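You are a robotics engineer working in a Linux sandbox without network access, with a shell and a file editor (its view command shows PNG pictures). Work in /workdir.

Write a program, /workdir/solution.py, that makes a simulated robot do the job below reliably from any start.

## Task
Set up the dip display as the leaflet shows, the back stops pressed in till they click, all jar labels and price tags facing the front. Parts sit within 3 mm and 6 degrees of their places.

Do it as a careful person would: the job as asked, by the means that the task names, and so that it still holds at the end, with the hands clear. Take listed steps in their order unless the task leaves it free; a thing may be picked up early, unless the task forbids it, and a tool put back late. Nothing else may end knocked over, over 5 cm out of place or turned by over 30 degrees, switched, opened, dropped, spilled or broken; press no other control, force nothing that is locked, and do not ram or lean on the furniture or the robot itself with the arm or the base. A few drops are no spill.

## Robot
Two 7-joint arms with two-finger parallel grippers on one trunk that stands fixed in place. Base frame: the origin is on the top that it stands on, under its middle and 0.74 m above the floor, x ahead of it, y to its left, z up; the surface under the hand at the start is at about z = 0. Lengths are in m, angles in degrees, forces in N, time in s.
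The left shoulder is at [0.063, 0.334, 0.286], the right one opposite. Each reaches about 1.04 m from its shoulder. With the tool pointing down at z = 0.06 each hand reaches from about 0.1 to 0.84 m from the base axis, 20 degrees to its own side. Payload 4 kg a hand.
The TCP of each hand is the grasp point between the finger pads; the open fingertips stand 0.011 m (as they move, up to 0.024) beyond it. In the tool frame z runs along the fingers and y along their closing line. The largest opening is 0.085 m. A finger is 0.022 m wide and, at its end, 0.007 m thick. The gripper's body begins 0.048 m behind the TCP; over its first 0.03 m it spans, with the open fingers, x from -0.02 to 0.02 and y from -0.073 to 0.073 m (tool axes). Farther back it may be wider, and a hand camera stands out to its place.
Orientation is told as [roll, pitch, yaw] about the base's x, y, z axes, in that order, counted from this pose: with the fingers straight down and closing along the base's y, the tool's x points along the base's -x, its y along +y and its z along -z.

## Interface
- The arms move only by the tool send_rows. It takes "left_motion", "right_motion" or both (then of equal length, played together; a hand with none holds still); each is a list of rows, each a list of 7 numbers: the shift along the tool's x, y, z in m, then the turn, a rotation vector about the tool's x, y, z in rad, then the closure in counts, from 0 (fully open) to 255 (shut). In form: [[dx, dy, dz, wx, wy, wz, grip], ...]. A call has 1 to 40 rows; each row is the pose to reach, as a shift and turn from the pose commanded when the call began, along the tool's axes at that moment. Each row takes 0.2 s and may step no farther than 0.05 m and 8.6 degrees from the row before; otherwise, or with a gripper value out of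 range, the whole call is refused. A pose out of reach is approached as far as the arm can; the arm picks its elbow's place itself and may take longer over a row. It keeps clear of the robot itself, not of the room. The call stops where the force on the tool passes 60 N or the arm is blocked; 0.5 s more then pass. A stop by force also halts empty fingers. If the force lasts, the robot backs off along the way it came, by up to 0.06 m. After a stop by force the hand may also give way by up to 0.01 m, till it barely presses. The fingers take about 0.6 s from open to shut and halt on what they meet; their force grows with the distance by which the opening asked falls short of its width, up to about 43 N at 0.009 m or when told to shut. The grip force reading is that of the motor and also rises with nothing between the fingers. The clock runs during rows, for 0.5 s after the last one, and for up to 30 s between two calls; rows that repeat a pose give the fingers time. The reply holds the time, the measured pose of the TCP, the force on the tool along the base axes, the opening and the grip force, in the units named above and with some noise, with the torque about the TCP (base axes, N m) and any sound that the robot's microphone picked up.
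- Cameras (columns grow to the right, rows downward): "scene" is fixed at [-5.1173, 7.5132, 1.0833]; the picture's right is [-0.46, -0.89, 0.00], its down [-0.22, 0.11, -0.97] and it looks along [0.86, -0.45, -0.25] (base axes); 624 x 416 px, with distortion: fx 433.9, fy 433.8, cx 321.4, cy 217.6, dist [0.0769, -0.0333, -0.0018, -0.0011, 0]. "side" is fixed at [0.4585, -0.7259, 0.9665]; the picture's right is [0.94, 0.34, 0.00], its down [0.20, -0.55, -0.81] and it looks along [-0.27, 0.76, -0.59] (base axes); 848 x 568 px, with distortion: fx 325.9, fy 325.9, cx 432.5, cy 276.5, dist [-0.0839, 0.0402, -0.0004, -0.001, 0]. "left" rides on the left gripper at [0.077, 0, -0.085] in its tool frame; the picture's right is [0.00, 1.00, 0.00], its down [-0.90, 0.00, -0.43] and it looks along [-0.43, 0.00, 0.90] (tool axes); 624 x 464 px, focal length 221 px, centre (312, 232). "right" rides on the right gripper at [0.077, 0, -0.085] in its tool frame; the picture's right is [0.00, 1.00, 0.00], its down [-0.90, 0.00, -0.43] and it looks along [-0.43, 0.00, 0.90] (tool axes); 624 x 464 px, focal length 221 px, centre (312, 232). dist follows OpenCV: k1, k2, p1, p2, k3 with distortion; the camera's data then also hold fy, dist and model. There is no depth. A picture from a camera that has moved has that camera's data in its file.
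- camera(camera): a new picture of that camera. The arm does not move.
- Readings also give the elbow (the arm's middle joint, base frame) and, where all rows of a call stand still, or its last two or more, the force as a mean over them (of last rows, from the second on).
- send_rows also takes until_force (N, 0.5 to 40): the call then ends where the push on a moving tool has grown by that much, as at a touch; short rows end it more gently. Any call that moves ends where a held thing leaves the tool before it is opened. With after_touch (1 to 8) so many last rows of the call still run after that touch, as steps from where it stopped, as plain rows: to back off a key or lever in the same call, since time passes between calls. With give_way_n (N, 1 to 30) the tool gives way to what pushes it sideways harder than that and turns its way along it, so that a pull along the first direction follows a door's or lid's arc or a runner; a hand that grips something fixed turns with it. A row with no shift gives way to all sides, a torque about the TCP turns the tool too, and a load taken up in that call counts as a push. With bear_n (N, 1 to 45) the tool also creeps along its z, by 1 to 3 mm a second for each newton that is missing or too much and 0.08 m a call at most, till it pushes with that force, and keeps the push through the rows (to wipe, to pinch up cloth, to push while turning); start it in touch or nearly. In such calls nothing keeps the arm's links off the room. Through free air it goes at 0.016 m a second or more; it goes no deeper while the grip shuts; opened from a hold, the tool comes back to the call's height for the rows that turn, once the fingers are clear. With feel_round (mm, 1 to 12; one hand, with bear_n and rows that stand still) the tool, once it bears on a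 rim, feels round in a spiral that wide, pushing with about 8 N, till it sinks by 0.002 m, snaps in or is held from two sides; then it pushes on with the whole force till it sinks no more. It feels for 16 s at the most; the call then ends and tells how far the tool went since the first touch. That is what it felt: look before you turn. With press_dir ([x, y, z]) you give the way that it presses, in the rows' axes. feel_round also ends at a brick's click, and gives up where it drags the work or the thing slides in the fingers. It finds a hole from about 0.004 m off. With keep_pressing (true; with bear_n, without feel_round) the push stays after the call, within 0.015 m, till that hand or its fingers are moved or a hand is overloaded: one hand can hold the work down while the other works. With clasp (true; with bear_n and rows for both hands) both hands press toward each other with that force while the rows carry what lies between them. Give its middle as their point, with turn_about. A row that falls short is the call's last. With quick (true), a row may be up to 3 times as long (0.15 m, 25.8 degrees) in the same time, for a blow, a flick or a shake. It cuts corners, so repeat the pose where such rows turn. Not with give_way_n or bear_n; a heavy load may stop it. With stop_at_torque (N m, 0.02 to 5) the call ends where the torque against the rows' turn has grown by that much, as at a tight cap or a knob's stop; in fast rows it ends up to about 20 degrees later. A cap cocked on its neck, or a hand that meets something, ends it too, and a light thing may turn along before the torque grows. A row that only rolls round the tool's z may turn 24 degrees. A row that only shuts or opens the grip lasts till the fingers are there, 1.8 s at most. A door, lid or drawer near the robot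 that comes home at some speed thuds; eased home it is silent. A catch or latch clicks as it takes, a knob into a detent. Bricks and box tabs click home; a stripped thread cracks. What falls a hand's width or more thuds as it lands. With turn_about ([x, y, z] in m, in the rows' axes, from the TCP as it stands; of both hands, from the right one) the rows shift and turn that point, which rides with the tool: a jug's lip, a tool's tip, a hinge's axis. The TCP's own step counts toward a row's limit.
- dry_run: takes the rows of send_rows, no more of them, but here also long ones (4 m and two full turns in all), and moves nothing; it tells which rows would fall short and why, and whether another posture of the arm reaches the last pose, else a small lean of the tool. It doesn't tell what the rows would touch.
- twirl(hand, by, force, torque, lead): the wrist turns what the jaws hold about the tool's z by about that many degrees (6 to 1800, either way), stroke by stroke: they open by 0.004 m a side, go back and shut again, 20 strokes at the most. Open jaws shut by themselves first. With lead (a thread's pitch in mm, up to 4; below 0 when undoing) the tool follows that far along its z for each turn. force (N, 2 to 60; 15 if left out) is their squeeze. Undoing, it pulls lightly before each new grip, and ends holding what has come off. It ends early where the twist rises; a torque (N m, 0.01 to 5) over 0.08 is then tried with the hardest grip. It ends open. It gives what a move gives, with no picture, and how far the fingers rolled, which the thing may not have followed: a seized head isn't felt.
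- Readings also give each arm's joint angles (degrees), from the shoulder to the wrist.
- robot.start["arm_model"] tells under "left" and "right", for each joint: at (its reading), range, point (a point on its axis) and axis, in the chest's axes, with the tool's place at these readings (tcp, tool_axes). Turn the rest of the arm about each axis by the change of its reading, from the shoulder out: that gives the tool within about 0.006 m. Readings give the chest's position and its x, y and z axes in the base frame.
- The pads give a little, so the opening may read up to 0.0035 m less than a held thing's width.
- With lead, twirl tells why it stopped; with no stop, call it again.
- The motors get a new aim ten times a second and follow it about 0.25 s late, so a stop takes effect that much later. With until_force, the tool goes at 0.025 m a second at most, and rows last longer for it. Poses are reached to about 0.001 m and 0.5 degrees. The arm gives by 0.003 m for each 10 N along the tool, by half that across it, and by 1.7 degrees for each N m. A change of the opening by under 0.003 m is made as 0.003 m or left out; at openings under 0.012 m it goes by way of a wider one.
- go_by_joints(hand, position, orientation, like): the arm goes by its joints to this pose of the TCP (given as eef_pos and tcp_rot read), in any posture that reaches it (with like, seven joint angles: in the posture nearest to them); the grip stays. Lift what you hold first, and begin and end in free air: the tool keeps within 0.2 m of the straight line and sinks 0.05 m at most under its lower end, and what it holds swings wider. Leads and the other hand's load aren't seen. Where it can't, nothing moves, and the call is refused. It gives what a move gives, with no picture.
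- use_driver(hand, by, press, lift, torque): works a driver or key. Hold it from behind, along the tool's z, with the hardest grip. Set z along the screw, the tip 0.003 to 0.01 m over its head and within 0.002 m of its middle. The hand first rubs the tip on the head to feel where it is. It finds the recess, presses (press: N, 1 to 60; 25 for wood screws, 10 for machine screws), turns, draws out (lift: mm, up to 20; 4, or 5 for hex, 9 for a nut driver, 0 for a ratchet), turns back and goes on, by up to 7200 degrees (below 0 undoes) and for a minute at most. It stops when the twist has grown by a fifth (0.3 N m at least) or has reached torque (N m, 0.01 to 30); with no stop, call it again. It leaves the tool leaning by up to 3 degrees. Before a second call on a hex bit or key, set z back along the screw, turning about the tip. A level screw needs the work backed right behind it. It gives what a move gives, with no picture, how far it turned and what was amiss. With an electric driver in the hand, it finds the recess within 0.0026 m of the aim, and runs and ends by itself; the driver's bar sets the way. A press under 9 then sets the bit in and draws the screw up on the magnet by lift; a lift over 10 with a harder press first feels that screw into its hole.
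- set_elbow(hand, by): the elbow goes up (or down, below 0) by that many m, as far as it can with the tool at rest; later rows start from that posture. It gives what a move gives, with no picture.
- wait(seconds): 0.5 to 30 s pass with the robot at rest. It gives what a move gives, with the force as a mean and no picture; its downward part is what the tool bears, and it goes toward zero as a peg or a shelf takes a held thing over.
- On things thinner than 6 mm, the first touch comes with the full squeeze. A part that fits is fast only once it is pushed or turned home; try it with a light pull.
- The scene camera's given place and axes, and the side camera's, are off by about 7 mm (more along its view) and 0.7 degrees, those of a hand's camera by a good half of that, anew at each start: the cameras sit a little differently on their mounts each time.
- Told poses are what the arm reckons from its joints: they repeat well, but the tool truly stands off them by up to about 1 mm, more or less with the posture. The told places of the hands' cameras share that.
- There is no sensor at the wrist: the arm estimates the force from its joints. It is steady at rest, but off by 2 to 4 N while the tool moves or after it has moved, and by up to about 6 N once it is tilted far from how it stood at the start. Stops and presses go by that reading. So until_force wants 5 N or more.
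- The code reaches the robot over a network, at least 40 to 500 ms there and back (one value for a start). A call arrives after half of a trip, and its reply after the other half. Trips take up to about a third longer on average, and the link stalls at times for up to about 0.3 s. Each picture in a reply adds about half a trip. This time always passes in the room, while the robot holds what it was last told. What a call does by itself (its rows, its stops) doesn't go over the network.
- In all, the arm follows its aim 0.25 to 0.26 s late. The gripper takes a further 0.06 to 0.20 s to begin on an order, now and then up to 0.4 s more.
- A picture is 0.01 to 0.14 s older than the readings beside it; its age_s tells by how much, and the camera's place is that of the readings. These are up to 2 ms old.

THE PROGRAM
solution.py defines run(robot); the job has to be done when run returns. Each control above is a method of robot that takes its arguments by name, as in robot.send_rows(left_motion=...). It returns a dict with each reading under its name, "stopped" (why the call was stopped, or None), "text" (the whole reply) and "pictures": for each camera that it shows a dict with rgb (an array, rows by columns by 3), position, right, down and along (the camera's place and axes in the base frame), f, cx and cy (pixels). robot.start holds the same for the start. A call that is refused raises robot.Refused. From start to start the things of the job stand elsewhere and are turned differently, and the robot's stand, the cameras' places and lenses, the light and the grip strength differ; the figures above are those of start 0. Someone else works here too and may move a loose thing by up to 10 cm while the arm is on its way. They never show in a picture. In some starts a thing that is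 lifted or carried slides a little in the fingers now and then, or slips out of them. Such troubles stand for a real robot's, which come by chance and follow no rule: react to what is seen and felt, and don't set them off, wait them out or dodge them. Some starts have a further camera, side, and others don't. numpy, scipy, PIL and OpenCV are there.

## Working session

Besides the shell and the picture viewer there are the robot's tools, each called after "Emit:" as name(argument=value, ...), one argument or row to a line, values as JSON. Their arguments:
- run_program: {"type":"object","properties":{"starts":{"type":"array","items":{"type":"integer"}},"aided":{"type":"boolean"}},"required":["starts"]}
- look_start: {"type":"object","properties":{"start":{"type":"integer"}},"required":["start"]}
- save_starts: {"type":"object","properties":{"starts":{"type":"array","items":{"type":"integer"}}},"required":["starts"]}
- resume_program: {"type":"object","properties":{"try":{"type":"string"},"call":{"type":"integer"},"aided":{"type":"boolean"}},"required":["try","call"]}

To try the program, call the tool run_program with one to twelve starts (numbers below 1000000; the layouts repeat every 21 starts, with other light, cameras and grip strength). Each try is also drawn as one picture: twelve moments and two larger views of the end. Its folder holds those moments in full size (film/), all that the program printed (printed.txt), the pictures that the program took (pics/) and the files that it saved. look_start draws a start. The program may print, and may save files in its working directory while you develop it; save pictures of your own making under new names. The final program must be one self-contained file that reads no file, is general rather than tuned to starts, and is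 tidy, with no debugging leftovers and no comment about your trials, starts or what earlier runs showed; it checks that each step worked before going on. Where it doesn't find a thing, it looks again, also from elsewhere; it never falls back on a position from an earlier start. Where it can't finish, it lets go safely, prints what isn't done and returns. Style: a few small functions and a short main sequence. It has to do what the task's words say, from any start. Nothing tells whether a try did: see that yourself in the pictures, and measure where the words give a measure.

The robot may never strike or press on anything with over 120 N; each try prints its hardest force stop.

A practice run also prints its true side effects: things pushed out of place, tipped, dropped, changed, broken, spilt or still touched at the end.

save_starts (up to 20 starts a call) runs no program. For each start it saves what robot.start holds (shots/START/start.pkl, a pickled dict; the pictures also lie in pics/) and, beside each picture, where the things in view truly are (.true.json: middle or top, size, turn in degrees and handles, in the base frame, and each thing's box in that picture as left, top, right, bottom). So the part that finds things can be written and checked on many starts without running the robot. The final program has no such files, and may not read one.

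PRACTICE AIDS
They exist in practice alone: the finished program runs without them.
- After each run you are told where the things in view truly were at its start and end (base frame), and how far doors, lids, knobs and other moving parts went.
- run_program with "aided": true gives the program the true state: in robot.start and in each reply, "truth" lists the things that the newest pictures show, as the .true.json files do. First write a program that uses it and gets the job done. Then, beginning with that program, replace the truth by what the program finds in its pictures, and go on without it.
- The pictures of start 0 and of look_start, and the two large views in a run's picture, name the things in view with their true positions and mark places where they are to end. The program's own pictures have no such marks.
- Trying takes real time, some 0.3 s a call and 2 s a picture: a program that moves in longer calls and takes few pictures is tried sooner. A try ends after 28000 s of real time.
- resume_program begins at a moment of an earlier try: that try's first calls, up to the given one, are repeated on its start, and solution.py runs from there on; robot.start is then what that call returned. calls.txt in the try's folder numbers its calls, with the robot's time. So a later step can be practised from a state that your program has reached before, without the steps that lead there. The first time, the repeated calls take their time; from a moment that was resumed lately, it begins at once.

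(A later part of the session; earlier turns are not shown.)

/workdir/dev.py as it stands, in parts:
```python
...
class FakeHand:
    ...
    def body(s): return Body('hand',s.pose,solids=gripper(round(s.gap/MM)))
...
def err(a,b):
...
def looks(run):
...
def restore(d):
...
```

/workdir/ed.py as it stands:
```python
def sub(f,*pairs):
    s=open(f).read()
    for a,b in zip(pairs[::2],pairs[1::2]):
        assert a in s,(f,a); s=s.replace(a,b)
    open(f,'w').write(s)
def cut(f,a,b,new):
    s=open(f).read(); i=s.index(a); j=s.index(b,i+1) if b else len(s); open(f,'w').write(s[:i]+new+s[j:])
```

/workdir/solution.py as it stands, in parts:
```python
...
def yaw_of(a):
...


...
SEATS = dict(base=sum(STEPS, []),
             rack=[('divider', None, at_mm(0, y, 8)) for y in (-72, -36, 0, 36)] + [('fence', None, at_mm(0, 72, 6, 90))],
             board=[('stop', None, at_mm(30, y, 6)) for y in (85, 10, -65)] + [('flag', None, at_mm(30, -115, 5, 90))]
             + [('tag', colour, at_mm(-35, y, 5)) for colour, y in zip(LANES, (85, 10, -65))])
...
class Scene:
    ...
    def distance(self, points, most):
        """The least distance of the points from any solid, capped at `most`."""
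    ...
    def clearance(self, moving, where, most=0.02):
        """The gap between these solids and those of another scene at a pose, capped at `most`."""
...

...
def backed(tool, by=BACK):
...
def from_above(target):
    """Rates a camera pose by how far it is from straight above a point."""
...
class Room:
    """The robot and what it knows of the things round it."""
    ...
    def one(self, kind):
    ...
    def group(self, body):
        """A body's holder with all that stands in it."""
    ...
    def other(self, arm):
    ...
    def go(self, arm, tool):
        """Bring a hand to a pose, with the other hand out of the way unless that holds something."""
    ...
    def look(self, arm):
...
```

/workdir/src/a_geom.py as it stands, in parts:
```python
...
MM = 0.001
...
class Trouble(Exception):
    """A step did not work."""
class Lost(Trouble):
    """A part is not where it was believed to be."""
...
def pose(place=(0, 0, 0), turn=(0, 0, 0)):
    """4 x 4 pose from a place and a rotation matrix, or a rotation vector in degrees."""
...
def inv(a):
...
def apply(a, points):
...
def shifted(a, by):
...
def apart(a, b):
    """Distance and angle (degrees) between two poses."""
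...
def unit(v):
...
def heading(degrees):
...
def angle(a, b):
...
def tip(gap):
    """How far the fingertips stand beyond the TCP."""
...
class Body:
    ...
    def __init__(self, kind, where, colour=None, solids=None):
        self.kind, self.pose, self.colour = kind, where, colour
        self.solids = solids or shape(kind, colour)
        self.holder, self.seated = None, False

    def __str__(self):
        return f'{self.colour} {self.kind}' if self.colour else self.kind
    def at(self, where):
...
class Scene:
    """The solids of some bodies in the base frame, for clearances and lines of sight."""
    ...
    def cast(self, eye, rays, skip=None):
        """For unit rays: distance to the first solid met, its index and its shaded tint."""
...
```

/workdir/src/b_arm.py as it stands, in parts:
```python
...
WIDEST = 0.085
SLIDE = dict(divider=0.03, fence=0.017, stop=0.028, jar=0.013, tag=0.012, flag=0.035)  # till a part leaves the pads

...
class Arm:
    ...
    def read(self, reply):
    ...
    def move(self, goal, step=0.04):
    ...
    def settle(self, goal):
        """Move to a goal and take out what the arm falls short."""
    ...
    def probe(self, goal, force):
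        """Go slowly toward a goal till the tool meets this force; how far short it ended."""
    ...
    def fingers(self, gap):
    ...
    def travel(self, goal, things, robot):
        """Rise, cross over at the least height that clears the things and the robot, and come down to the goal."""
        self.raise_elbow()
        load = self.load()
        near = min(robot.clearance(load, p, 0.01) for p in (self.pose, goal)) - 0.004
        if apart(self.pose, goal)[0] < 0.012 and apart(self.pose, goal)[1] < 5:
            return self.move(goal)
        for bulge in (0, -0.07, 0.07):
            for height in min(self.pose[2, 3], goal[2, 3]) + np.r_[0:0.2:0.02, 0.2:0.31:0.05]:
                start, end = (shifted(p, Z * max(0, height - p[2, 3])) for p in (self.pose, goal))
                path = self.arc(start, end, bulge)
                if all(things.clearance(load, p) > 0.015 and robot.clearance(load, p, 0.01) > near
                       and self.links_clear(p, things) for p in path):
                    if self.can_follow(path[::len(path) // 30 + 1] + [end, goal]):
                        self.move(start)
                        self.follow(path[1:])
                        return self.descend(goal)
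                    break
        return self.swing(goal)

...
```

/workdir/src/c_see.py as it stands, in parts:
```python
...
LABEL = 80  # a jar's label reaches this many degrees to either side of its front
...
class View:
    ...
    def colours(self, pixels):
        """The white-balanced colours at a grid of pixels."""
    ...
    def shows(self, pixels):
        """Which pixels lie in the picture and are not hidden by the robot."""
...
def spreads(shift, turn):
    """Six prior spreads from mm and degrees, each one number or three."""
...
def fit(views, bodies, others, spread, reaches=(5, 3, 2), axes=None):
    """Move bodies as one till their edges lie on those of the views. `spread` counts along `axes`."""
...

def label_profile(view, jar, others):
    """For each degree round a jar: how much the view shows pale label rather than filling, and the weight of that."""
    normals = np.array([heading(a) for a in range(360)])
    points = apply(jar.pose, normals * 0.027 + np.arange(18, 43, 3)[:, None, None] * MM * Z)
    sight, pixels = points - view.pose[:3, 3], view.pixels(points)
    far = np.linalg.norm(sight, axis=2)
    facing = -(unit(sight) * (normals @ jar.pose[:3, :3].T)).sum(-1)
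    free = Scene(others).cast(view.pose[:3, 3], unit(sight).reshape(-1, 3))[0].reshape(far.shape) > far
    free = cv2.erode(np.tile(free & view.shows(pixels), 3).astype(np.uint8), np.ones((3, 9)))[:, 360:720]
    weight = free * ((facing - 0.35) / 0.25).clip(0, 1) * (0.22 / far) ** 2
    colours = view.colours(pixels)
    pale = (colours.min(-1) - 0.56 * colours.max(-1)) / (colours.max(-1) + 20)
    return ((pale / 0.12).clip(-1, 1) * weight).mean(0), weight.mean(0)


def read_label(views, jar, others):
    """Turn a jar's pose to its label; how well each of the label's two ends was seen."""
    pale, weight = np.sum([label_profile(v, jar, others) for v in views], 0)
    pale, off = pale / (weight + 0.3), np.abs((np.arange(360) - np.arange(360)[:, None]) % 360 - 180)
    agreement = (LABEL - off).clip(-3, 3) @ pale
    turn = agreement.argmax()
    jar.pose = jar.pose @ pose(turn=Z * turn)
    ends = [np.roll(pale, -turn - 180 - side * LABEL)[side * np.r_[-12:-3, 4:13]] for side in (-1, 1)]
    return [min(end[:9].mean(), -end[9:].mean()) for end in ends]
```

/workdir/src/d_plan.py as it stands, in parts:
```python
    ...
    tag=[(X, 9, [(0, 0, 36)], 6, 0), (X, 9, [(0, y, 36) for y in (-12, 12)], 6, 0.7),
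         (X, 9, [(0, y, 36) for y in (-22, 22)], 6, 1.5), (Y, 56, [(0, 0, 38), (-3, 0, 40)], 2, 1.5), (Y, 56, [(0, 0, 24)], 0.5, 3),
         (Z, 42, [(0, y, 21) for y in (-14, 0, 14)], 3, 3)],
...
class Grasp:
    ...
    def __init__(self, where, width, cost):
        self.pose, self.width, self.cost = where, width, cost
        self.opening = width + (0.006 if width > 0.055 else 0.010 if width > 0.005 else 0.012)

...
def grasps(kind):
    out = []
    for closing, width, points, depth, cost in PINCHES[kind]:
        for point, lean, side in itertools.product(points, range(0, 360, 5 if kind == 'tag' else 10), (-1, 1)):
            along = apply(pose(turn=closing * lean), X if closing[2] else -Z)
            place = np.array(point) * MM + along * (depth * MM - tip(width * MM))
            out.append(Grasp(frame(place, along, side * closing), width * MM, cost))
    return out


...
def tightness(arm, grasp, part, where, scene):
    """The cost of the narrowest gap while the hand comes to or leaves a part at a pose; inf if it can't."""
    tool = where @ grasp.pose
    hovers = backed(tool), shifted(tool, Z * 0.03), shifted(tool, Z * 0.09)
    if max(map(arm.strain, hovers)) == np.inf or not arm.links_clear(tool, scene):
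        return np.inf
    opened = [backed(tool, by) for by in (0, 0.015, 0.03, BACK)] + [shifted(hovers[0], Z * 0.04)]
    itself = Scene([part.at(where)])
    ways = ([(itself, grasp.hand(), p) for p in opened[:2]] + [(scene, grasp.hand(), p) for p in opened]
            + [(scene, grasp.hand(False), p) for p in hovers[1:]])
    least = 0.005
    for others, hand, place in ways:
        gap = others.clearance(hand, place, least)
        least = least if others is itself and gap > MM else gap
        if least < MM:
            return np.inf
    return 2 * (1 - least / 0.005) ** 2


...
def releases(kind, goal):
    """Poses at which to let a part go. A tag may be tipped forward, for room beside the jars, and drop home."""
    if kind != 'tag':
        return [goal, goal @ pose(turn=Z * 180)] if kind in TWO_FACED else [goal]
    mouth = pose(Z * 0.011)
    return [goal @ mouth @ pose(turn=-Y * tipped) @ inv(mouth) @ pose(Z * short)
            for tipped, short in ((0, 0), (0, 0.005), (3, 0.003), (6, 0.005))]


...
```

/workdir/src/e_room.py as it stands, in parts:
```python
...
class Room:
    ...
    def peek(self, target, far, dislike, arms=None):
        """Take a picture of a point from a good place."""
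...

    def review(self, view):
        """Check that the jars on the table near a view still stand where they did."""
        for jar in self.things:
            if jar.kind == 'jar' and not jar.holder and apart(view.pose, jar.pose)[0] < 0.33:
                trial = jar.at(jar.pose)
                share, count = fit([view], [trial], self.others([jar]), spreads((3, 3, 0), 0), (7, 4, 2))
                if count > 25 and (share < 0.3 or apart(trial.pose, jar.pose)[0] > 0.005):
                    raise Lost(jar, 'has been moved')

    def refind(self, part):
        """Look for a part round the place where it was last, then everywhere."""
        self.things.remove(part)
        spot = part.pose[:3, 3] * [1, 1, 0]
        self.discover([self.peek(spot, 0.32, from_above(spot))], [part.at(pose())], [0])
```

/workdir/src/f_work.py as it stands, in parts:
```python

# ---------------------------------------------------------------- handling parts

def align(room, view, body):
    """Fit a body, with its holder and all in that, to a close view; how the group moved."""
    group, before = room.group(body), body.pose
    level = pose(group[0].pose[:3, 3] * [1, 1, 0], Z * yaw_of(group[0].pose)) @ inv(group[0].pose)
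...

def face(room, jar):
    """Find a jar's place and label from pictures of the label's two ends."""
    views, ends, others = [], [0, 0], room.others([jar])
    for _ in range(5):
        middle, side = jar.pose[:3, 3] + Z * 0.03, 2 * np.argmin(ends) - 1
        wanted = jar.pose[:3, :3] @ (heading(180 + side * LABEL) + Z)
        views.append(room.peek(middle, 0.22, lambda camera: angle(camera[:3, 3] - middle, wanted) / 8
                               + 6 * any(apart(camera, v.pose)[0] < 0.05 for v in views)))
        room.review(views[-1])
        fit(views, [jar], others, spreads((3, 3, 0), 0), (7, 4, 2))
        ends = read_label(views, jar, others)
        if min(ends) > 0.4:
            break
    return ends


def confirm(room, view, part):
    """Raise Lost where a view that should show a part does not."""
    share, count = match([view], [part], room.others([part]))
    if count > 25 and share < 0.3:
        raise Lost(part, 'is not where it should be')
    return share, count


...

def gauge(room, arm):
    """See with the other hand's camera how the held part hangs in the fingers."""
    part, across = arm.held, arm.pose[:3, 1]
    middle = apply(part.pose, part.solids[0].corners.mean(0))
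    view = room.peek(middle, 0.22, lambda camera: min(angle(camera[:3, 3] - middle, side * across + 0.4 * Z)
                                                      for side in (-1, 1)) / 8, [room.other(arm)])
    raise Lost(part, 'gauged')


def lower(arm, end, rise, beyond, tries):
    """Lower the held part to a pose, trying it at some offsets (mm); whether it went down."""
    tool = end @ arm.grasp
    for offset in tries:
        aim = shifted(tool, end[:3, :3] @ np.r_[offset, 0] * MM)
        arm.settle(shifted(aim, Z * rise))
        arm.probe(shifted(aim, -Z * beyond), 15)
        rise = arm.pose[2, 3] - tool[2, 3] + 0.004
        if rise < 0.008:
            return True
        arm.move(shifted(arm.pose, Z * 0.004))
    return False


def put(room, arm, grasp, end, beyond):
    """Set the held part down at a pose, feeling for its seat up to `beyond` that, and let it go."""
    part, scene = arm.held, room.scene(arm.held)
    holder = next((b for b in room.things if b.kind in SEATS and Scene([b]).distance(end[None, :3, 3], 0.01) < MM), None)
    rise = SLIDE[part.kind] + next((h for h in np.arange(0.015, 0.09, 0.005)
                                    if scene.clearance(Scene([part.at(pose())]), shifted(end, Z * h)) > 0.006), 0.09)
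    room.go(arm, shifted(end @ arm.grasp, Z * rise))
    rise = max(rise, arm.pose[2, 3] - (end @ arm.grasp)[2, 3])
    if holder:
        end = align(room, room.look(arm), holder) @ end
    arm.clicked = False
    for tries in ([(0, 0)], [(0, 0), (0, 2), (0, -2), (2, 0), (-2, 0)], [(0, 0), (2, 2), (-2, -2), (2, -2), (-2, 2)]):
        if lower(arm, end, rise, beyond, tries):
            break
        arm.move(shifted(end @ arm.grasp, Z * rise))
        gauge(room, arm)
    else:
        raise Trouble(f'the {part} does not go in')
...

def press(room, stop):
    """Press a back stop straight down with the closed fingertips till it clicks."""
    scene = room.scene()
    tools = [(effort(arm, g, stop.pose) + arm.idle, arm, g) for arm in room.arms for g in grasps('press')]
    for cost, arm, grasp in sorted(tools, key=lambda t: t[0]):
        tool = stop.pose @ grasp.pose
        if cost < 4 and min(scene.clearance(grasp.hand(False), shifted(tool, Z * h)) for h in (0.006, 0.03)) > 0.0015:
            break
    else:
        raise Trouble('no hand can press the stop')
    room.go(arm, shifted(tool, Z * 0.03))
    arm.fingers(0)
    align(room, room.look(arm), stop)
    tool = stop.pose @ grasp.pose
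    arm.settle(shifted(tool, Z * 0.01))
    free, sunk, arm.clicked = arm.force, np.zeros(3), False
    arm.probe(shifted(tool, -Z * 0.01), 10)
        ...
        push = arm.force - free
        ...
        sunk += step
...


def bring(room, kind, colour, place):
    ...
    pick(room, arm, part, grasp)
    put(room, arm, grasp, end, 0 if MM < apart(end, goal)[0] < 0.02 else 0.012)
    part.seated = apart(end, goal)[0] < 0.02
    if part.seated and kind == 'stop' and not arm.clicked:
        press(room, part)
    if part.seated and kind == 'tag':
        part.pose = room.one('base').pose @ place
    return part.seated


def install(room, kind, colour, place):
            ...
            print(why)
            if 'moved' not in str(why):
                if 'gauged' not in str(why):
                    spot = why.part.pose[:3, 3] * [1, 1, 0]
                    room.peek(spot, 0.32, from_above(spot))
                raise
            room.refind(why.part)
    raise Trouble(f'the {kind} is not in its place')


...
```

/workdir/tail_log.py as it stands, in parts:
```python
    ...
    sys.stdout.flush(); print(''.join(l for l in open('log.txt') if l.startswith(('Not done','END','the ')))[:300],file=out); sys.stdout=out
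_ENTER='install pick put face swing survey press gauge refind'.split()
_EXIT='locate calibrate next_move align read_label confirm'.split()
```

```bash
cd /workdir; python - <<'E'
from ed import *
sub('src/a_geom.py',"        self.holder, self.seated = None, False\n","        self.holder, self.seated = None, False\n        self.label = np.zeros((2, 360))\n")
cut('src/b_arm.py',"        for bulge in (0, -0.07, 0.07):","                path = self.arc","""        for bulge, slant in ((0, 0), (0, 0.5), (-0.07, 0), (0.07, 0), (0.07, 0.5)):
            for height in min(self.pose[2, 3], goal[2, 3]) + np.r_[0:0.2:0.02, 0.2:0.31:0.05]:
                start, end = (shifted(p, (Z - slant * p[:3, 2] * [1, 1, 0]) * max(0, height - p[2, 3]))
                              for p in (self.pose, goal))
""")
sub('src/b_arm.py',"for p in (self.pose, goal)) - 0.004","for p in (self.pose, goal)) - 0.002")
cut('src/c_see.py','def label_profile(',None,'''def label_profile(view, jar, others):
    """For each degree round a jar: how much the view shows pale label rather than glass, and the weight of that."""
    normals = np.array([heading(a) for a in range(360)])
    points = apply(jar.pose, normals * 0.027 + np.arange(18, 43, 3)[:, None, None] * MM * Z)
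    sight, pixels = points - view.pose[:3, 3], view.pixels(points)
    far = np.linalg.norm(sight, axis=2)
    facing = (-unit(sight) * (normals @ jar.pose[:3, :3].T)).sum(-1).clip(0.35)
    free = Scene(others).cast(view.pose[:3, 3], unit(sight).reshape(-1, 3))[0].reshape(far.shape) > far
    free = cv2.erode(np.tile(free & view.shows(pixels), 3).astype(np.uint8), np.ones((3, 9)))[:, 360:720]
    weight = free * ((facing - 0.4) / 0.25).clip(0, 1) * (0.25 / far) ** 2
    glass = 22 + 190 * (1 - facing) ** 2  # its blue grows at a slant, where it mirrors the table
    pale = (view.colours(pixels)[..., 2] - glass) / (145 - glass)
    return np.array([(((pale - 0.45) / 0.25).clip(-1, 1) * weight).mean(0), weight.mean(0)])


def read_label(jar):
    """Turn a jar's pose to its label as seen so far; how well each of the label's two ends was seen."""
    pale, off = jar.label[0] / (jar.label[1] + 0.3), np.abs((np.arange(360) - np.arange(360)[:, None]) % 360 - 180)
    turn = ((LABEL - off).clip(-3, 3) @ pale).argmax()
    jar.pose, jar.label = jar.pose @ pose(turn=Z * turn), np.roll(jar.label, -turn, 1)
    ends = [np.roll(pale, -turn - 180 - side * LABEL)[side * np.r_[-12:-3, 4:13]] for side in (-1, 1)]
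    return [min(end[:9].mean(), -end[9:].mean()) for end in ends]
''')
sub('src/d_plan.py',"(Y, 56, [(0, 0, 38), (-3, 0, 40)], 2, 1.5), (Y, 56, [(0, 0, 24)], 0.5, 3),","(Y, 56, [(0, 0, 32), (0, 0, 34), (1.5, 0, 34)], 2, 1.5),\n         (Y, 56, [(x, 0, 37) for x in (0, 1.5)], 2, 4), (Y, 56, [(0, 0, 24)], 0.5, 3),",
"range(0, 360, 5 if kind == 'tag' else 10)","range(2, 360, 5) if kind == 'tag' else range(0, 360, 10)",
"""        if least < MM:
            return np.inf
    return 2 * (1 - least / 0.005) ** 2""","""        if least < 0:
            return np.inf
    return 2 * (1 - least / 0.005) ** 2 + 10 * max(0, 1 - least / 0.0015)""",
"((0, 0), (0, 0.005), (3, 0.003), (6, 0.005))","((0, 0), (0, 0.005), (3, 0.003), (0, 0.007), (6, 0.005))",
"(0.006 if width > 0.055","(0.005 if width > 0.055")
cut('src/e_room.py',"    def review(","    def refind(",'''    def review(self, view):
        """Check that the loose jars near a view still stand where they did, and note what it shows of their labels."""
        for jar in self.things:
            if jar.kind == 'jar' and not jar.holder and apart(view.pose, jar.pose)[0] < 0.36:
                trial, others = jar.at(jar.pose), self.others([jar])
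                share, count = fit([view], [trial], others, spreads((3, 3, 0), 0), (7, 4, 2))
                if count > 25 and (share < 0.3 or apart(trial.pose, jar.pose)[0] > 0.006):
                    raise Lost(jar, 'has been moved')
                if count > 25 and share > 0.55:
                    jar.label += label_profile(view, trial, others)

''')
cut('src/f_work.py','def face(','def confirm(','''def face(room, jar):
    """Find how a jar is turned from pictures of its label's two ends."""
    cameras = []
    for _ in range(7):
        ends = read_label(jar)
        if min(ends) > 0.4 or len(cameras) > 3 and max(ends) > 0.6:
            return ends
        middle = jar.pose[:3, 3] + Z * 0.03
        wanted = jar.pose[:3, :3] @ (heading(180 + (2 * np.argmin(ends) - 1) * LABEL) + 0.85 * Z)
        view = room.peek(middle, 0.24, lambda camera: angle(camera[:3, 3] - middle, wanted) / 8
                         + 6 * any(apart(camera, c)[0] < 0.05 for c in cameras))
        cameras.append(view.pose)
        room.review(view)
    raise Trouble(f'cannot make out the label of the {jar}')


''')
E
cat > t23.py <<'E'
from dev import *
def outline(view,body):
    "edge points of a body that face the view, with their directions, in the body's frame"
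    scene,eye=Scene([body]),view.pose[:3,3]; rows=[]
    for i,s in enumerate(body.solids):
        planes=scene.planes[i][s.faces]; front=planes[...,:3]@eye+planes[...,3]>0
        keep=front.any(1)&~front.all(1); sight=apply(body.pose,s.points)-eye
        keep&=scene.cast(eye,unit(sight+np.cross(sight,s.along@body.pose[:3,:3].T)*0),np.full(len(keep),i))[0]>np.linalg.norm(sight,axis=1)+0.003
        rows.append(np.c_[s.points,s.along][keep])
    return np.vstack(rows)
def crispness(view,body,poses):
    rows=outline(view,body); R=poses[:,:3,:3]
    P=np.einsum('hij,nj->hni',R,rows[:,:3])+poses[:,None,:3,3]; A=np.einsum('hij,nj->hni',R,rows[:,3:])
    px=view.pixels(P); along=unit(view.pixels(P+A*1e-4)-px+1e-12); across=along@[[0,1],[-1,0]]
    step=lambda d: np.linalg.norm(np.log(view.colours(px+d).clip(0)+20)-np.log(view.colours(px-d).clip(0)+20),axis=-1)
    s=step(across)-step(along); s=s/(np.abs(s)+0.06)
    return np.where(view.shows(px),s,0.25).mean(1)
def hang(views,arm_pose,gap,part):
    tool=arm_pose; pad=pose(apply(tool,Z*(tip(gap)-0.006)),tool[:3,:3]); down=pad[:3,:3].T@-Z*[1,0,1]; side=np.cross(Y,down)
    best=np.zeros(3)
    for steps,n in (((1.5,1.5,2),(13,4,20)),((0.4,0.4,0.3),(4,4,6))):
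        G=np.array(list(itertools.product(*[np.arange(-k,k+1)*s for k,s in zip(n,steps)])))+best+(0 if best.any() else [16.5,0,0])
        poses=np.array([pad@pose(turn=Y*c)@pose((down*a+side*b)*MM)@inv(pad)@part.pose for a,b,c in G])
        sc=sum(crispness(v,part,poses) for v in views); best=G[sc.argmax()]; far=(np.abs(G-best)>[3,3,4]).any(1)
        print(best,sc.max().round(2),'second',(sc[far].max().round(2),G[far][sc[far].argmax()]) if far.any() else '')
    return poses[sc.argmax()]
import time
for run in ('013_start21','013_start23','013_start28'):
    L=looks(run); d=L[list(L)[-1]]; v,W,h=restore(d); held=[b for b in W if b.kind in('divider','stop') and not b.seated and not b.holder][0]
    G=[b for b in W if b.kind=='base' or b.holder and b.holder.kind=='base']; T=[b.at(b.pose) for b in G]
    print(fit([v],T,[b for b in W if b not in G],spreads((2,2,0.6),(.15,.15,.7)),(7,4,2,2)),err(G[0].pose,T[0].pose))
    v.told=G[0].pose@inv(T[0].pose)@v.told
    t=time.time(); P=hang([v],v.blockers[4].pose,d['other_gap'],held); print(run,err(held.pose,P),time.time()-t)
E
OMP_NUM_THREADS=1 python t23.py
```

```text
(np.float64(0.9436201780415431), np.int64(337)) [ 0.6  0.4  1.1  0.3 -0.1  0.1]
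[ 6.  0. -2.] 0.49 second (np.float64(0.35), array([ 6. , -4.5,  0. ]))
[ 5.2 -0.4 -0.5] 0.57 second 
013_start21 [-0.7  0.  -5.2  0.   0.5 -0. ] 1.0923197269439697
(np.float64(0.9390444810543658), np.int64(607)) [ 0.7  0.7  0.3  0.2 -0.  -0. ]
[3. 0. 0.] 0.65 second (np.float64(0.48), array([ 9. , -1.5,  4. ]))
[ 3.8 -0.4  1.8] 0.68 second 
013_start23 [ 0.7 -0.  -3.8  0.  -1.8 -0. ] 0.7988240718841553
(np.float64(0.9203389830508475), np.int64(590)) [ 0.1  0.5 -0.2  0.   0.  -0.1]
[6. 0. 0.] 0.6 second (np.float64(0.46), array([6., 6., 0.]))
[6.  0.  0.3] 0.62 second 
013_start28 [ 0.2  0.  -6.   0.  -0.3  0. ] 0.967867374420166
```

```bash
cd /workdir; python - <<'E'
from ed import *
sub('src/c_see.py','def label_profile(','''def crispness(view, body, poses):
    """For each of many poses near a body's own: how clearly the view shows an outline there, of whatever colours."""
    scene, eye, rows = Scene([body]), view.pose[:3, 3], []
    for i, solid in enumerate(body.solids):
        front = scene.planes[i][solid.faces] @ np.r_[eye, 1] > 0
        sight = apply(body.pose, solid.points) - eye
        alone = scene.cast(eye, unit(sight), np.full(len(sight), i))[0] > np.linalg.norm(sight, axis=1) + 0.003
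        rows.append(np.stack([solid.points, solid.points + solid.along * 1e-4])[:, alone & (front[:, 0] != front[:, 1])])
    pixels, ahead = view.pixels(np.concatenate(rows, 1)[:, None] @ poses[:, :3, :3].transpose(0, 2, 1) + poses[:, None, :3, 3])
    along = unit(ahead - pixels + 1e-12)
    steps = [np.linalg.norm(np.log((view.colours(pixels + way).clip(0) + 20) / (view.colours(pixels - way).clip(0) + 20)), axis=-1)
             for way in (along @ [[0, 1], [-1, 0]], along)]
    excess = steps[0] - steps[1]
    return np.where(view.shows(pixels), excess / (np.abs(excess) + 0.06), 0.25).mean(1)


def hanging(view, arm):
    """The pose of a held part that may have slid and swung between the pads."""
    pad = arm.pose @ pose(Z * (tip(arm.gap) - 0.006))
    down = -pad[2, :3] * [1, 0, 1]
    best = np.array([15., 0, 0])
    for steps, counts in (((1.5, 1.5, 2), (13, 4, 25)), ((0.4, 0.4, 0.3), (4, 4, 6))):
        moves = best + list(itertools.product(*(np.arange(-n, n + 1) * s for s, n in zip(steps, counts))))
        poses = np.array([pad @ pose(turn=Y * swing) @ pose((down * slide + np.cross(Y, down) * aside) * MM)
                          for slide, aside, swing in moves]) @ inv(pad) @ arm.held.pose
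        k = (crispness(view, arm.held, poses) - np.abs(moves) @ [0.001, 0.004, 0.001]).argmax()
        best = moves[k]
    return poses[k]


def label_profile(''')
sub('src/b_arm.py',"SLIDE = dict(","SLIDE = dict(")
cut('src/f_work.py','def gauge(','def press(','''def gauge(room, arm):
    """See with the other hand's camera how the held part hangs in the fingers."""
    part, across, base = arm.held, arm.pose[:3, 1], room.group(room.one('base'))
    middle = apply(part.pose, part.solids[0].corners.mean(0))
    view = room.peek(middle, 0.26, lambda camera: min(angle(camera[:3, 3] - middle, side * across + 0.6 * Z)
                                                      for side in (-1, 1)) / 8, [room.other(arm)])
    seen = [b.at(b.pose) for b in base]
    fit([view], seen, room.others(base), spreads((2, 2, 0.6), (0.15, 0.15, 0.7)), (7, 4, 2, 2))
    view.told = base[0].pose @ inv(seen[0].pose) @ view.told
    part.pose = hanging(view, arm)
    arm.grasp = inv(part.pose) @ arm.pose


def lower(arm, end, rise, lifted, tries):
    """Lower the held part to a pose `lifted` above its seat, at some offsets (mm) in turn; whether it went in."""
    tool, enough = end @ arm.grasp, max(0.0015, SUNK[arm.held.kind] - lifted - 0.0035)
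    for offset in tries:
        aim = shifted(tool, end[:3, :3] @ np.r_[offset, 0] * MM)
        arm.settle(shifted(aim, Z * rise))
        arm.probe(shifted(aim, -Z * (0 if lifted > MM else 0.012)), 15)
        short = arm.pose[2, 3] - tool[2, 3]
        if short < enough:
            return True
        rise = short + 0.004
        arm.move(shifted(arm.pose, Z * 0.004))
    return False


def put(room, arm, grasp, end, lifted=0):
    """Set the held part down at a pose, feeling for its seat, and let it go."""
    part, scene = arm.held, room.scene(arm.held)
    holder = next((b for b in room.things if b.kind in SEATS and Scene([b]).distance(end[None, :3, 3], 0.01) < MM), None)
    rise = SLIDE[part.kind] + next((h for h in np.arange(0.015, 0.09, 0.005)
                                    if scene.clearance(Scene([part.at(pose())]), shifted(end, Z * h)) > 0.006), 0.09)
    room.go(arm, shifted(end @ arm.grasp, Z * rise))
    rise = max(rise, arm.pose[2, 3] - (end @ arm.grasp)[2, 3])
    if holder:
        end = align(room, room.look(arm), holder) @ end
    arm.clicked = False
    for tries in ([(0, 0)], [(0, 0), (0, 2), (0, -2), (2, 0), (-2, 0)], [(0, 0), (2, 2), (-2, -2), (2, -2), (-2, 2)]):
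        if lower(arm, end, rise, lifted, tries):
            break
        arm.move(shifted(end @ arm.grasp, Z * rise))
        gauge(room, arm)
    else:
        raise Trouble(f'the {part} does not go in')
    arm.held, part.pose, part.holder = None, end, holder
    arm.fingers(grasp.opening)
    arm.move(backed(arm.pose), 0.015)


''')
sub('src/f_work.py',"    put(room, arm, grasp, end, 0 if MM < apart(end, goal)[0] < 0.02 else 0.012)\n    part.seated = apart(end, goal)[0] < 0.02\n",
"    home = apart(end, goal)[0] < 0.02\n    put(room, arm, grasp, end, apart(end, goal)[0] * home)\n    part.seated = home\n",
"""        part.pose = room.one('base').pose @ place
    return""","""        part.pose = room.one('base').pose @ place @ pose(turn=Z * 0)
    confirm(room, room.look(arm), part)
    return""",
"""            if 'moved' not in str(why):
                if 'gauged' not in str(why):
                    spot = why.part.pose[:3, 3] * [1, 1, 0]
                    room.peek(spot, 0.32, from_above(spot))
                raise
""","""            if 'should be' in str(why) and why.part.seated:
                return
            if 'moved' not in str(why):
                spot = why.part.pose[:3, 3] * [1, 1, 0]
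                room.things.remove(why.part)
                room.peek(spot, 0.32, from_above(spot))
                room.peek(spot, 0.3, lambda camera: angle(camera[:3, 3] - spot, Z - X) / 10)
                return
""",
"# ---------------------------------------------------------------- handling parts\n","""# ---------------------------------------------------------------- handling parts

SUNK = dict(divider=0.012, stop=0.012, fence=0.014, tag=0.011, flag=0.015, jar=0.018)  # below the rim of the seat

""")
sub('src/f_work.py'," @ place @ pose(turn=Z * 0)"," @ place")
sub('tail_log.py',"align read_label confirm'","align face confirm hanging'","'install pick put face swing","'install pick put swing")
E
python mk.py tail_log.py; python -c "import ast;ast.parse(open('solution.py').read())"; cat > t24.py <<'E'
from dev import *
for run in ('013_start26',):
    L=looks(run); ns=list(L); J={}
    for n in ns:
        d=L[n]
        if any(k=='unknown' for k,*_ in d['things']): continue
        v,W,held=restore(d); room=Room.__new__(Room); room.things=W
        for b in W:
            if b.kind=='jar':
                key=(b.colour,)+tuple((b.pose[:2,3]/0.03).round()); b.pose=pose(b.pose[:3,3]); b.label=J.setdefault(key,np.zeros((2,360))); b.key=key
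        if d['who']=='put' or held: continue
        try: room.review(v)
        except Lost as e: print(n,e)
        o=[]
        for b in W:
            if b.kind=='jar' and not b.holder and d['who']=='peek':
                c=b.at(b.pose); c.label=b.label.copy(); e=read_label(c); t=min([t for t in d['truth'] if 'jar' in t['name']],key=lambda t:np.linalg.norm(t['centre']-b.pose[:3,3]))
                o.append('%s %4.0f %4.1f %4.1f'%(b.colour[0],(t['yaw']+90-yaw_of(c.pose)+180)%360-180,*e))
        if o: print(n,' | '.join(o))
E
OMP_NUM_THREADS=1 python t24.py
```

```text
296 r  -35  0.0  0.0 | y   -1  0.3  0.0 | g   31  0.0 -0.0 | r    0  0.0  0.3 | y    1  0.1  0.0 | g    2 -0.0  0.0
301 r   -2  0.1  0.0 | y   -1  0.3  0.0 | g   31  0.0 -0.0 | r    0  0.0  0.4 | y    1  0.1  0.0 | g    1 -0.0 -0.0
306 r   -2  0.1  0.0 | y   -1  0.3  0.0 | g   31  0.0 -0.0 | r    0  0.6  0.4 | y    1  0.1  0.0 | g    0  0.6 -0.0
311 r   -2  0.1  0.0 | y   -1  0.3  0.0 | g   61 -0.0  0.0 | r    0  0.6  0.4 | y    1  0.1  0.0 | g    1  0.6  0.2
316 r   -2  0.1  0.0 | y   -1  0.3  0.0 | g   61 -0.0  0.0 | r    0  0.6  0.8 | y    1  0.1  0.0 | g    1  0.6  0.2
345 r   -2  0.1  0.0 | y   -1  0.3  0.0 | g    0 -0.0  0.6 | y   90  0.0  0.1 | g    1  0.6  0.5
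350 r   -2  0.1  0.0 | y   -1  0.3  0.0 | g    0 -0.0  0.6 | y    3  0.5  0.0 | g    1  0.8  0.5
355 r    0  0.4  0.0 | y   -1  0.3  0.0 | g    0 -0.0  0.6 | y    3  0.5  0.0 | g    1  0.8  0.5
360 r    0  0.4  0.0 | y   -1  0.3  0.0 | g    0 -0.0  0.6 | y    3  0.7  0.0 | g    1  0.8  0.5
390 r    0  0.4  0.0 | y   -1  0.3  0.0 | g    0 -0.0  0.8 | g    1  0.8  0.5
394 r    0  0.4  0.0 | y   -1  0.3  0.0 | g    0 -0.0  0.8 | g    1  0.8  0.5
403 r    0  0.4  0.0 | y   -1  0.3  0.0 | g    0 -0.0  0.8 | g    1  0.8  0.5
407 r    0  0.4  0.0 | y   -1  0.3  0.0 | g    0  0.1  0.8 | g    1  0.8  0.5
411 r    0  0.4  0.0 | y   -1  0.3  0.0 | g    0  0.1  0.8 | g    1  0.8  0.5
444 r   -1  0.3  0.0 | y   -1  0.3  0.0 | g    1  0.8  0.5
448 r    0  0.4  0.7 | y   -1  0.3  0.4 | g    1  0.8  0.7
452 r    0  0.4  0.8 | y   -1  0.3  0.6 | g    1  0.8  0.7
456 r    0  0.4  0.8 | y   -1  0.3  0.6 | g    1  0.8  0.7
487 y   -1  0.5  0.6 | g    1  0.8  0.7
492 y   -1  0.5  0.7 | g    1  0.8  0.7
497 y   -1  0.7  0.7 | g    1  0.8  0.7
527 g    1  0.9  0.7
533 g    1  0.9  0.8
537 g    1  0.9  0.8
541 g    1  0.9  0.8
545 g    1  0.9  0.8
```

```bash
cd /workdir && ls && wc -l src/*.py && cat src/a_geom.py
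```

```text
__pycache__
built.py
corner.pkl
dev.py
ed.py
edge.py
fitbase.py
kin.py
labels.npy
lib0.py
m1.png
m2.png
meas1.py
meas2.py
mk.py
mount0R.pkl
o1.txt
o2.txt
pics
runs
shots
solution.py
src
start0
t1.py
t10.py
t11.py
t12.py
t13.py
t14.py
t15.py
t16.py
t17.py
t18.py
t19.py
t2.py
t20.py
t21.py
t22.py
t23.py
t24.py
t3.py
t4.py
t5.py
t6.py
t7.py
t8.py
t9.py
tail_guard.py
tail_log.py
tail_survey.py
tools.py
worlds.pkl
  315 src/a_geom.py
  232 src/b_arm.py
  287 src/c_see.py
  153 src/d_plan.py
  141 src/e_room.py
  199 src/f_work.py
 1327 total
import functools
import itertools

import cv2
import numpy as np
from scipy.ndimage import maximum_filter
from scipy.optimize import least_squares
from scipy.spatial import ConvexHull
from scipy.spatial.transform import Rotation

MM = 0.001
X, Y, Z = np.eye(3)


class Trouble(Exception):
    """A step did not work."""


class Lost(Trouble):
    """A part is not where it was believed to be."""

    def __init__(self, part, how):
        super().__init__(f'the {part} {how}')
        self.part = part


# ---------------------------------------------------------------- poses

def pose(place=(0, 0, 0), turn=(0, 0, 0)):
    """4 x 4 pose from a place and a rotation matrix, or a rotation vector in degrees."""
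    out = np.eye(4)
    out[:3, :3] = turn if np.ndim(turn) == 2 else cv2.Rodrigues(np.radians(np.array(turn, float)))[0]
    out[:3, 3] = place
    return out


def inv(a):
    return pose(-a[:3, :3].T @ a[:3, 3], a[:3, :3].T)


def apply(a, points):
    return np.asarray(points) @ a[:3, :3].T + a[:3, 3]


def shifted(a, by):
    return pose(a[:3, 3] + by, a[:3, :3])


def twist(a):
    """Shift and rotation vector (rad) of a pose."""
    return np.r_[a[:3, 3], cv2.Rodrigues(a[:3, :3].copy())[0].ravel()]


def untwist(six):
    return pose(six[:3], np.degrees(six[3:]))


def at_mm(x, y, z, yaw=0):
    return pose(np.array([x, y, z]) * MM, Z * yaw)


def apart(a, b):
    """Distance and angle (degrees) between two poses."""
    six = twist(inv(a) @ b)
    return np.linalg.norm(six[:3]), np.degrees(np.linalg.norm(six[3:]))


def unit(v):
    return v / np.linalg.norm(v, axis=-1, keepdims=True)


def heading(degrees):
    return np.array([np.cos(np.radians(degrees)), np.sin(np.radians(degrees)), 0])


def angle(a, b):
    return np.degrees(np.arccos(max(-1, min(1, a @ b / np.sqrt((a @ a) * (b @ b))))))


def frame(place, z, y):
    """The pose with this z axis and its y axis as near to `y` as can be."""
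    z = unit(z)
    x = unit(np.cross(y, z))
    return pose(place, np.stack([x, np.cross(z, x), z], 1))


def yaw_of(a):
    return np.degrees(np.arctan2(a[1, 0], a[0, 0]))


# ---------------------------------------------------------------- shapes (mm; x to the back, z up)

TINTS = dict(table=(186, 178, 166), grey=(150, 157, 164), hole=(25, 25, 25), wood=(182, 138, 84),
             white=(222, 218, 212), black=(48, 46, 46), blue=(140, 166, 182), rail=(190, 50, 42), groove=(70, 10, 8),
             red=(205, 58, 48), yellow=(222, 176, 70), green=(72, 150, 84), label=(215, 200, 175))
FILLINGS = dict(red=(110, 30, 22), yellow=(165, 115, 55), green=(60, 72, 28))


LANES = dict(red=68, yellow=0, green=-68)
# The leaflet's steps: each part's kind, colour and pose on the base.
STEPS = [[('divider', None, at_mm(0, y, 8)) for y in (-102, -34, 34, 102)],
         [('stop', None, at_mm(47, y, 8)) for y in LANES.values()],
         [('fence', None, at_mm(-87, 0, 6))],
         [('jar', colour, at_mm(1.5, y, 20)) for colour, y in LANES.items()],
         [('jar', colour, at_mm(-55.5, y, 20)) for colour, y in LANES.items()],
         [('tag', colour, at_mm(-114, y, 4)) for colour, y in LANES.items()],
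         [('flag', None, at_mm(80, 0, 5))]]
SEATS = dict(base=sum(STEPS, []),
             rack=[('divider', None, at_mm(0, y, 8)) for y in (-72, -36, 0, 36)] + [('fence', None, at_mm(0, 72, 6, 90))],
             board=[('stop', None, at_mm(30, y, 6)) for y in (85, 10, -65)] + [('flag', None, at_mm(30, -115, 5, 90))]
             + [('tag', colour, at_mm(-35, y, 5)) for colour, y in zip(LANES, (85, 10, -65))])


class Solid:
    """A convex piece: its planes and points along its edges. One without a tint only blocks the view."""

    def __init__(self, corners, tint=None, spacing=4):
        corners = np.array(corners, float) * MM
        self.crisp = isinstance(tint, str) and tint != 'table'
        hull = ConvexHull(corners)
        _, first, face = np.unique(hull.equations.round(6) + 0.0, axis=0, return_index=True, return_inverse=True)
        self.planes = hull.equations[first]
        self.tint = np.array(TINTS.get(tint, tint) if tint else [np.nan] * 3, float)
        self.corners = corners[hull.vertices]
        points, along, faces = [], [], []
        for i, k in itertools.product(range(len(face)), range(3)):
            if face[i] < face[hull.neighbors[i, k]]:
                a, b = corners[np.delete(hull.simplices[i], k)]
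                n = max(2, round(np.linalg.norm(b - a) / MM / spacing))
                points += [a + (b - a) * (j + 0.5) / n for j in range(n)]
                along += [unit(b - a)] * n
                faces += [(face[i], face[hull.neighbors[i, k]])] * n
        self.points, self.along, self.faces = np.array(points), np.array(along), np.array(faces)


def span(size):
    return (-size, size) if np.isscalar(size) else size


def box(x, y, z, tint=None, spacing=4):
    """A box over three ranges; a single number stands for plus and minus that."""
    return Solid(list(itertools.product(span(x), span(y), span(z))), tint, spacing)


def slab(outline, half, tint):
    """An outline in x and z, as thick as 2 * half along y."""
    return Solid([(x, y, z) for x, z in outline for y in (-half, half)], tint)


def turned(profile, tint=None, sides=24, spacing=4):
    """A round solid from (radius, z) pairs."""
    return Solid([heading(360 * k / sides) * r + Z * z for r, z in profile for k in range(sides)], tint, spacing)


def slot(x, y, top, dx, dy, tint='hole'):
    return box((x - dx, x + dx), (y - dy, y + dy), (top - 0.5, top + 0.02), tint, 3)


@functools.cache
def shape(kind, colour=None):
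    if kind == 'divider':
        outline = [(s * x, z) for s in (-1, 1) for x, z in ((80, 12), (80, 38), (76, 48), (66, 52))]
        return [slab(outline, 2, 'white')] + [box((x - 10, x + 10), 2, (0, 12), 'white') for x in (-55, 55)]
    if kind == 'stop':
        return [box((-16, -13), 21.8, (12, 62), 'black', 3), box((-13, 15.5), 14, (12, 17), 'black', 3),
                slab([(-13, 17), (14, 17), (2, 54), (-13, 54)], 6, 'black'), box(8, 5, (0, 12), 'black', 3)]
    if kind == 'fence':
        return [box(2, 104, (0, 34), 'blue')]
    if kind == 'tag':
        return [box(4.5, 28, (0, 42), colour, 3)]
    if kind == 'flag':
        return [box(2, 40, (105, 155), 'yellow'), box(2.3, 6, (0, 105), 'white')]
    if kind == 'jar':
        return [turned([(23, 60), (23, 74)], colour),
                turned([(25, 0), (27, 3), (27, 50), (21, 60)], FILLINGS[colour])]
    if kind == 'base':
        return ([box(96, 120, (0, 20), 'grey', 6), box((-125, -96), 120, (0, 15), 'rail', 6),
                 slot(-87, 0, 20, 2.2, 104.2), slot(80, 0, 20, 2.6, 6.1)]
                + [slot(x, y, 20, 10.2, 2.2) for x in (-55, 55) for y in (-102, -34, 34, 102)]
                + [slot(47, y, 20, 8.2, 5.2) for y in (-68, 0, 68)]
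                + [slot(-114, y, 15, 4.9, 28.4, 'groove') for y in (-68, 0, 68)]
                + [box(12, y, (0, 5)) for y in ((120, 142), (-142, -120))])
    if kind == 'rack':
        return [box(115, 90, (0, 20), 'wood', 6)]
    if kind == 'board':
        return [box(55, 130, (0, 18), 'wood', 6)]
    if kind == 'table':
        return [box((-150, 700), 1200, (-30, 0), 'table', 500)]
    if kind == 'backdrop':
        leaflet = [(200, 0), (460, 0), (460, 290), (335, 290)]
        return [box((245, 460), 900, (0, 135), None, 500), box((450, 500), 900, (0, 900), None, 500),
                Solid([(x, y, z) for x, z in leaflet for y in (-260, 260)], None, 500)]
    if kind == 'unknown':
        return [box(900, 1200, (0, 165), None, 900)]
    if kind == 'jar height':
        return [box(900, 1200, (0, 74), None, 900)]
    if kind == 'trunk':
        mast = [(x + a, b, z) for x, z in ((0, 0), (-170, 800)) for a in (-40, 30) for b in (-25, 25)]
        return [turned([(58, 0), (58, 50)], None, 12, 20), Solid(mast, None, 20)]
    if kind == 'column':
        return [turned([(radius, low), (radius, 55)], None, 36, 60) for radius, low in ((55, -286), (60, -60))]
    if kind == 'link':
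        return [turned([(50, -40), (50, 420)], None, 8, 30)]
    raise KeyError(kind)


def knuckle(gap):
    """Place (y, z in mm) of the joint behind a finger pad at this opening."""
    y = gap / MM / 2 + 7.5
    return y, np.sqrt(57.5 ** 2 - (y - 13.2) ** 2) - 77.3


def tip(gap):
    """How far the fingertips stand beyond the TCP."""
    return (knuckle(gap)[1] + 44.5) * MM


@functools.cache
def gripper(gap_mm):
    """The gripper's solids in the tool frame, the two pads first."""
    y, z = knuckle(gap_mm * MM)
    swing = np.arctan2(37, 44) - np.arctan2(y - 13.2, z + 77.3) - np.arctan2(6.1, 31.5)
    crank = 30.6 + 32.1 * np.cos(swing), 32.1 * np.sin(swing) - 83.3

    def link(side, *joints):
        return Solid([(s * half, side * (a + r * np.cos(t)), b + r * np.sin(t)) for (a, b), r, half in joints
                      for s in (-1, 1) for t in np.arange(8) * np.pi / 4])

    def block(side, half, ys, zs):
        return box(half, sorted(side * (y + v) for v in ys), [z + v for v in zs])

    solids = [block(s, 11, (-7.5, -1), (7, 44.5)) for s in (-1, 1)]
    for s in (-1, 1):
        solids += [block(s, 7.5, (-1, 5.5), (0, 38.5)),
                   link(s, ((y, z), 6, 13.5), ((y + 18, z - 6.5), 6, 13.5)),
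                   link(s, ((y + 18, z - 6.5), 6, 13.5), (crank, 7, 13.5)),
                   link(s, ((y, z), 6, 14.5), ((13.2, -77.3), 7, 19.5)),
                   link(s, (crank, 7, 13.5), ((30.6, -83.3), 9, 13.5))]
    palm = [(a * x, b * v, w) for x, v, w in ((12, 20, -48), (30, 42, -80), (38, 42, -105), (38, 42, -142))
            for a in (-1, 1) for b in (-1, 1)]
    return solids + [Solid(palm, spacing=8), box((-50, -30), 20, (-128, -84), spacing=8),
                     box((30, 80), 42, (-185, -135), spacing=10), turned([(46, -310), (42, -142)], None, 8, 15),
                     Solid([(x, v, w) for x, w in ((40, -130), (40, -110), (62, -90), (88, -79), (99, -102), (80, -122))
                            for v in (-22, 22)], spacing=8)]


class Body:
    """A thing in the room: its solids, where it is believed to be, and the holder that it stands in."""

    def __init__(self, kind, where, colour=None, solids=None):
        self.kind, self.pose, self.colour = kind, where, colour
        self.solids = solids or shape(kind, colour)
        self.holder, self.seated = None, False
        self.label = np.zeros((2, 360))

    def __str__(self):
        return f'{self.colour} {self.kind}' if self.colour else self.kind

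    def at(self, where):
        return Body(self.kind, where, self.colour, self.solids)


class Scene:
    """The solids of some bodies in the base frame, for clearances and lines of sight."""

    def __init__(self, bodies):
        self.solids = [s for b in bodies for s in b.solids]
        poses = [b.pose for b in bodies for _ in b.solids]
        self.planes = [s.planes @ inv(p) for s, p in zip(self.solids, poses)]
        corners = [apply(p, s.corners) for s, p in zip(self.solids, poses)]
        self.low, self.high = np.array([c.min(0) for c in corners]), np.array([c.max(0) for c in corners])
        self.owners = [b for b in bodies for _ in b.solids]
        self.skin = np.vstack(corners + [apply(p, s.points) for s, p in zip(self.solids, poses)])

    def distance(self, points, most):
        """The least distance of the points from any solid, capped at `most`."""
        near = ((self.low < points.max(0) + most) & (self.high > points.min(0) - most)).all(1)
        for i in np.flatnonzero(near):
            close = points[((points > self.low[i] - most) & (points < self.high[i] + most)).all(1)]
            if len(close):
                most = min(most, (close @ self.planes[i][:, :3].T + self.planes[i][:, 3]).max(1).min())
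            if most < 0:
                break
        return most

    def clearance(self, moving, where, most=0.02):
        """The gap between these solids and those of another scene at a pose, capped at `most`."""
        skin = apply(where, moving.skin)
        most = self.distance(skin, most)
        near = self.skin[((self.skin > skin.min(0) - most) & (self.skin < skin.max(0) + most)).all(1)]
        return moving.distance(apply(inv(where), near), most) if len(near) and most > 0 else most

    def cast(self, eye, rays, skip=None):
        """For unit rays: distance to the first solid met, its index and its shaded tint."""
        depth, hit, tints = np.full(len(rays), np.inf), np.full(len(rays), -1), np.full((len(rays), 3), np.nan)
        middle, radius = (self.low + self.high) / 2 - eye, np.linalg.norm(self.high - self.low, axis=1) / 2
        within = (rays @ middle.T) ** 2 >= (middle ** 2).sum(1) - radius ** 2
        if skip is not None:
            within[np.arange(len(rays)), skip] = False
        for i in np.flatnonzero(within.any(0)):
            rows, planes = np.flatnonzero(within[:, i]), self.planes[i]
            slope = rays[rows] @ planes[:, :3].T + 1e-12
            t = -(planes[:, :3] @ eye + planes[:, 3]) / slope
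            entry = np.where(slope < 0, t, -np.inf)
            first = entry.max(1)
            met = (first < np.where(slope > 0, t, np.inf).min(1)) & (first > 0.01) & (first < depth[rows])
            rows = rows[met]
            depth[rows], hit[rows] = first[met], i
            tints[rows] = shaded(self.solids[i].tint, planes[entry.argmax(1)[met], :3])
        return depth, hit, tints


def shaded(tint, normals):
    """The light comes from above: faces that look up are the brightest."""
    return tint * (0.72 + 0.28 * normals[..., 2:3])
```

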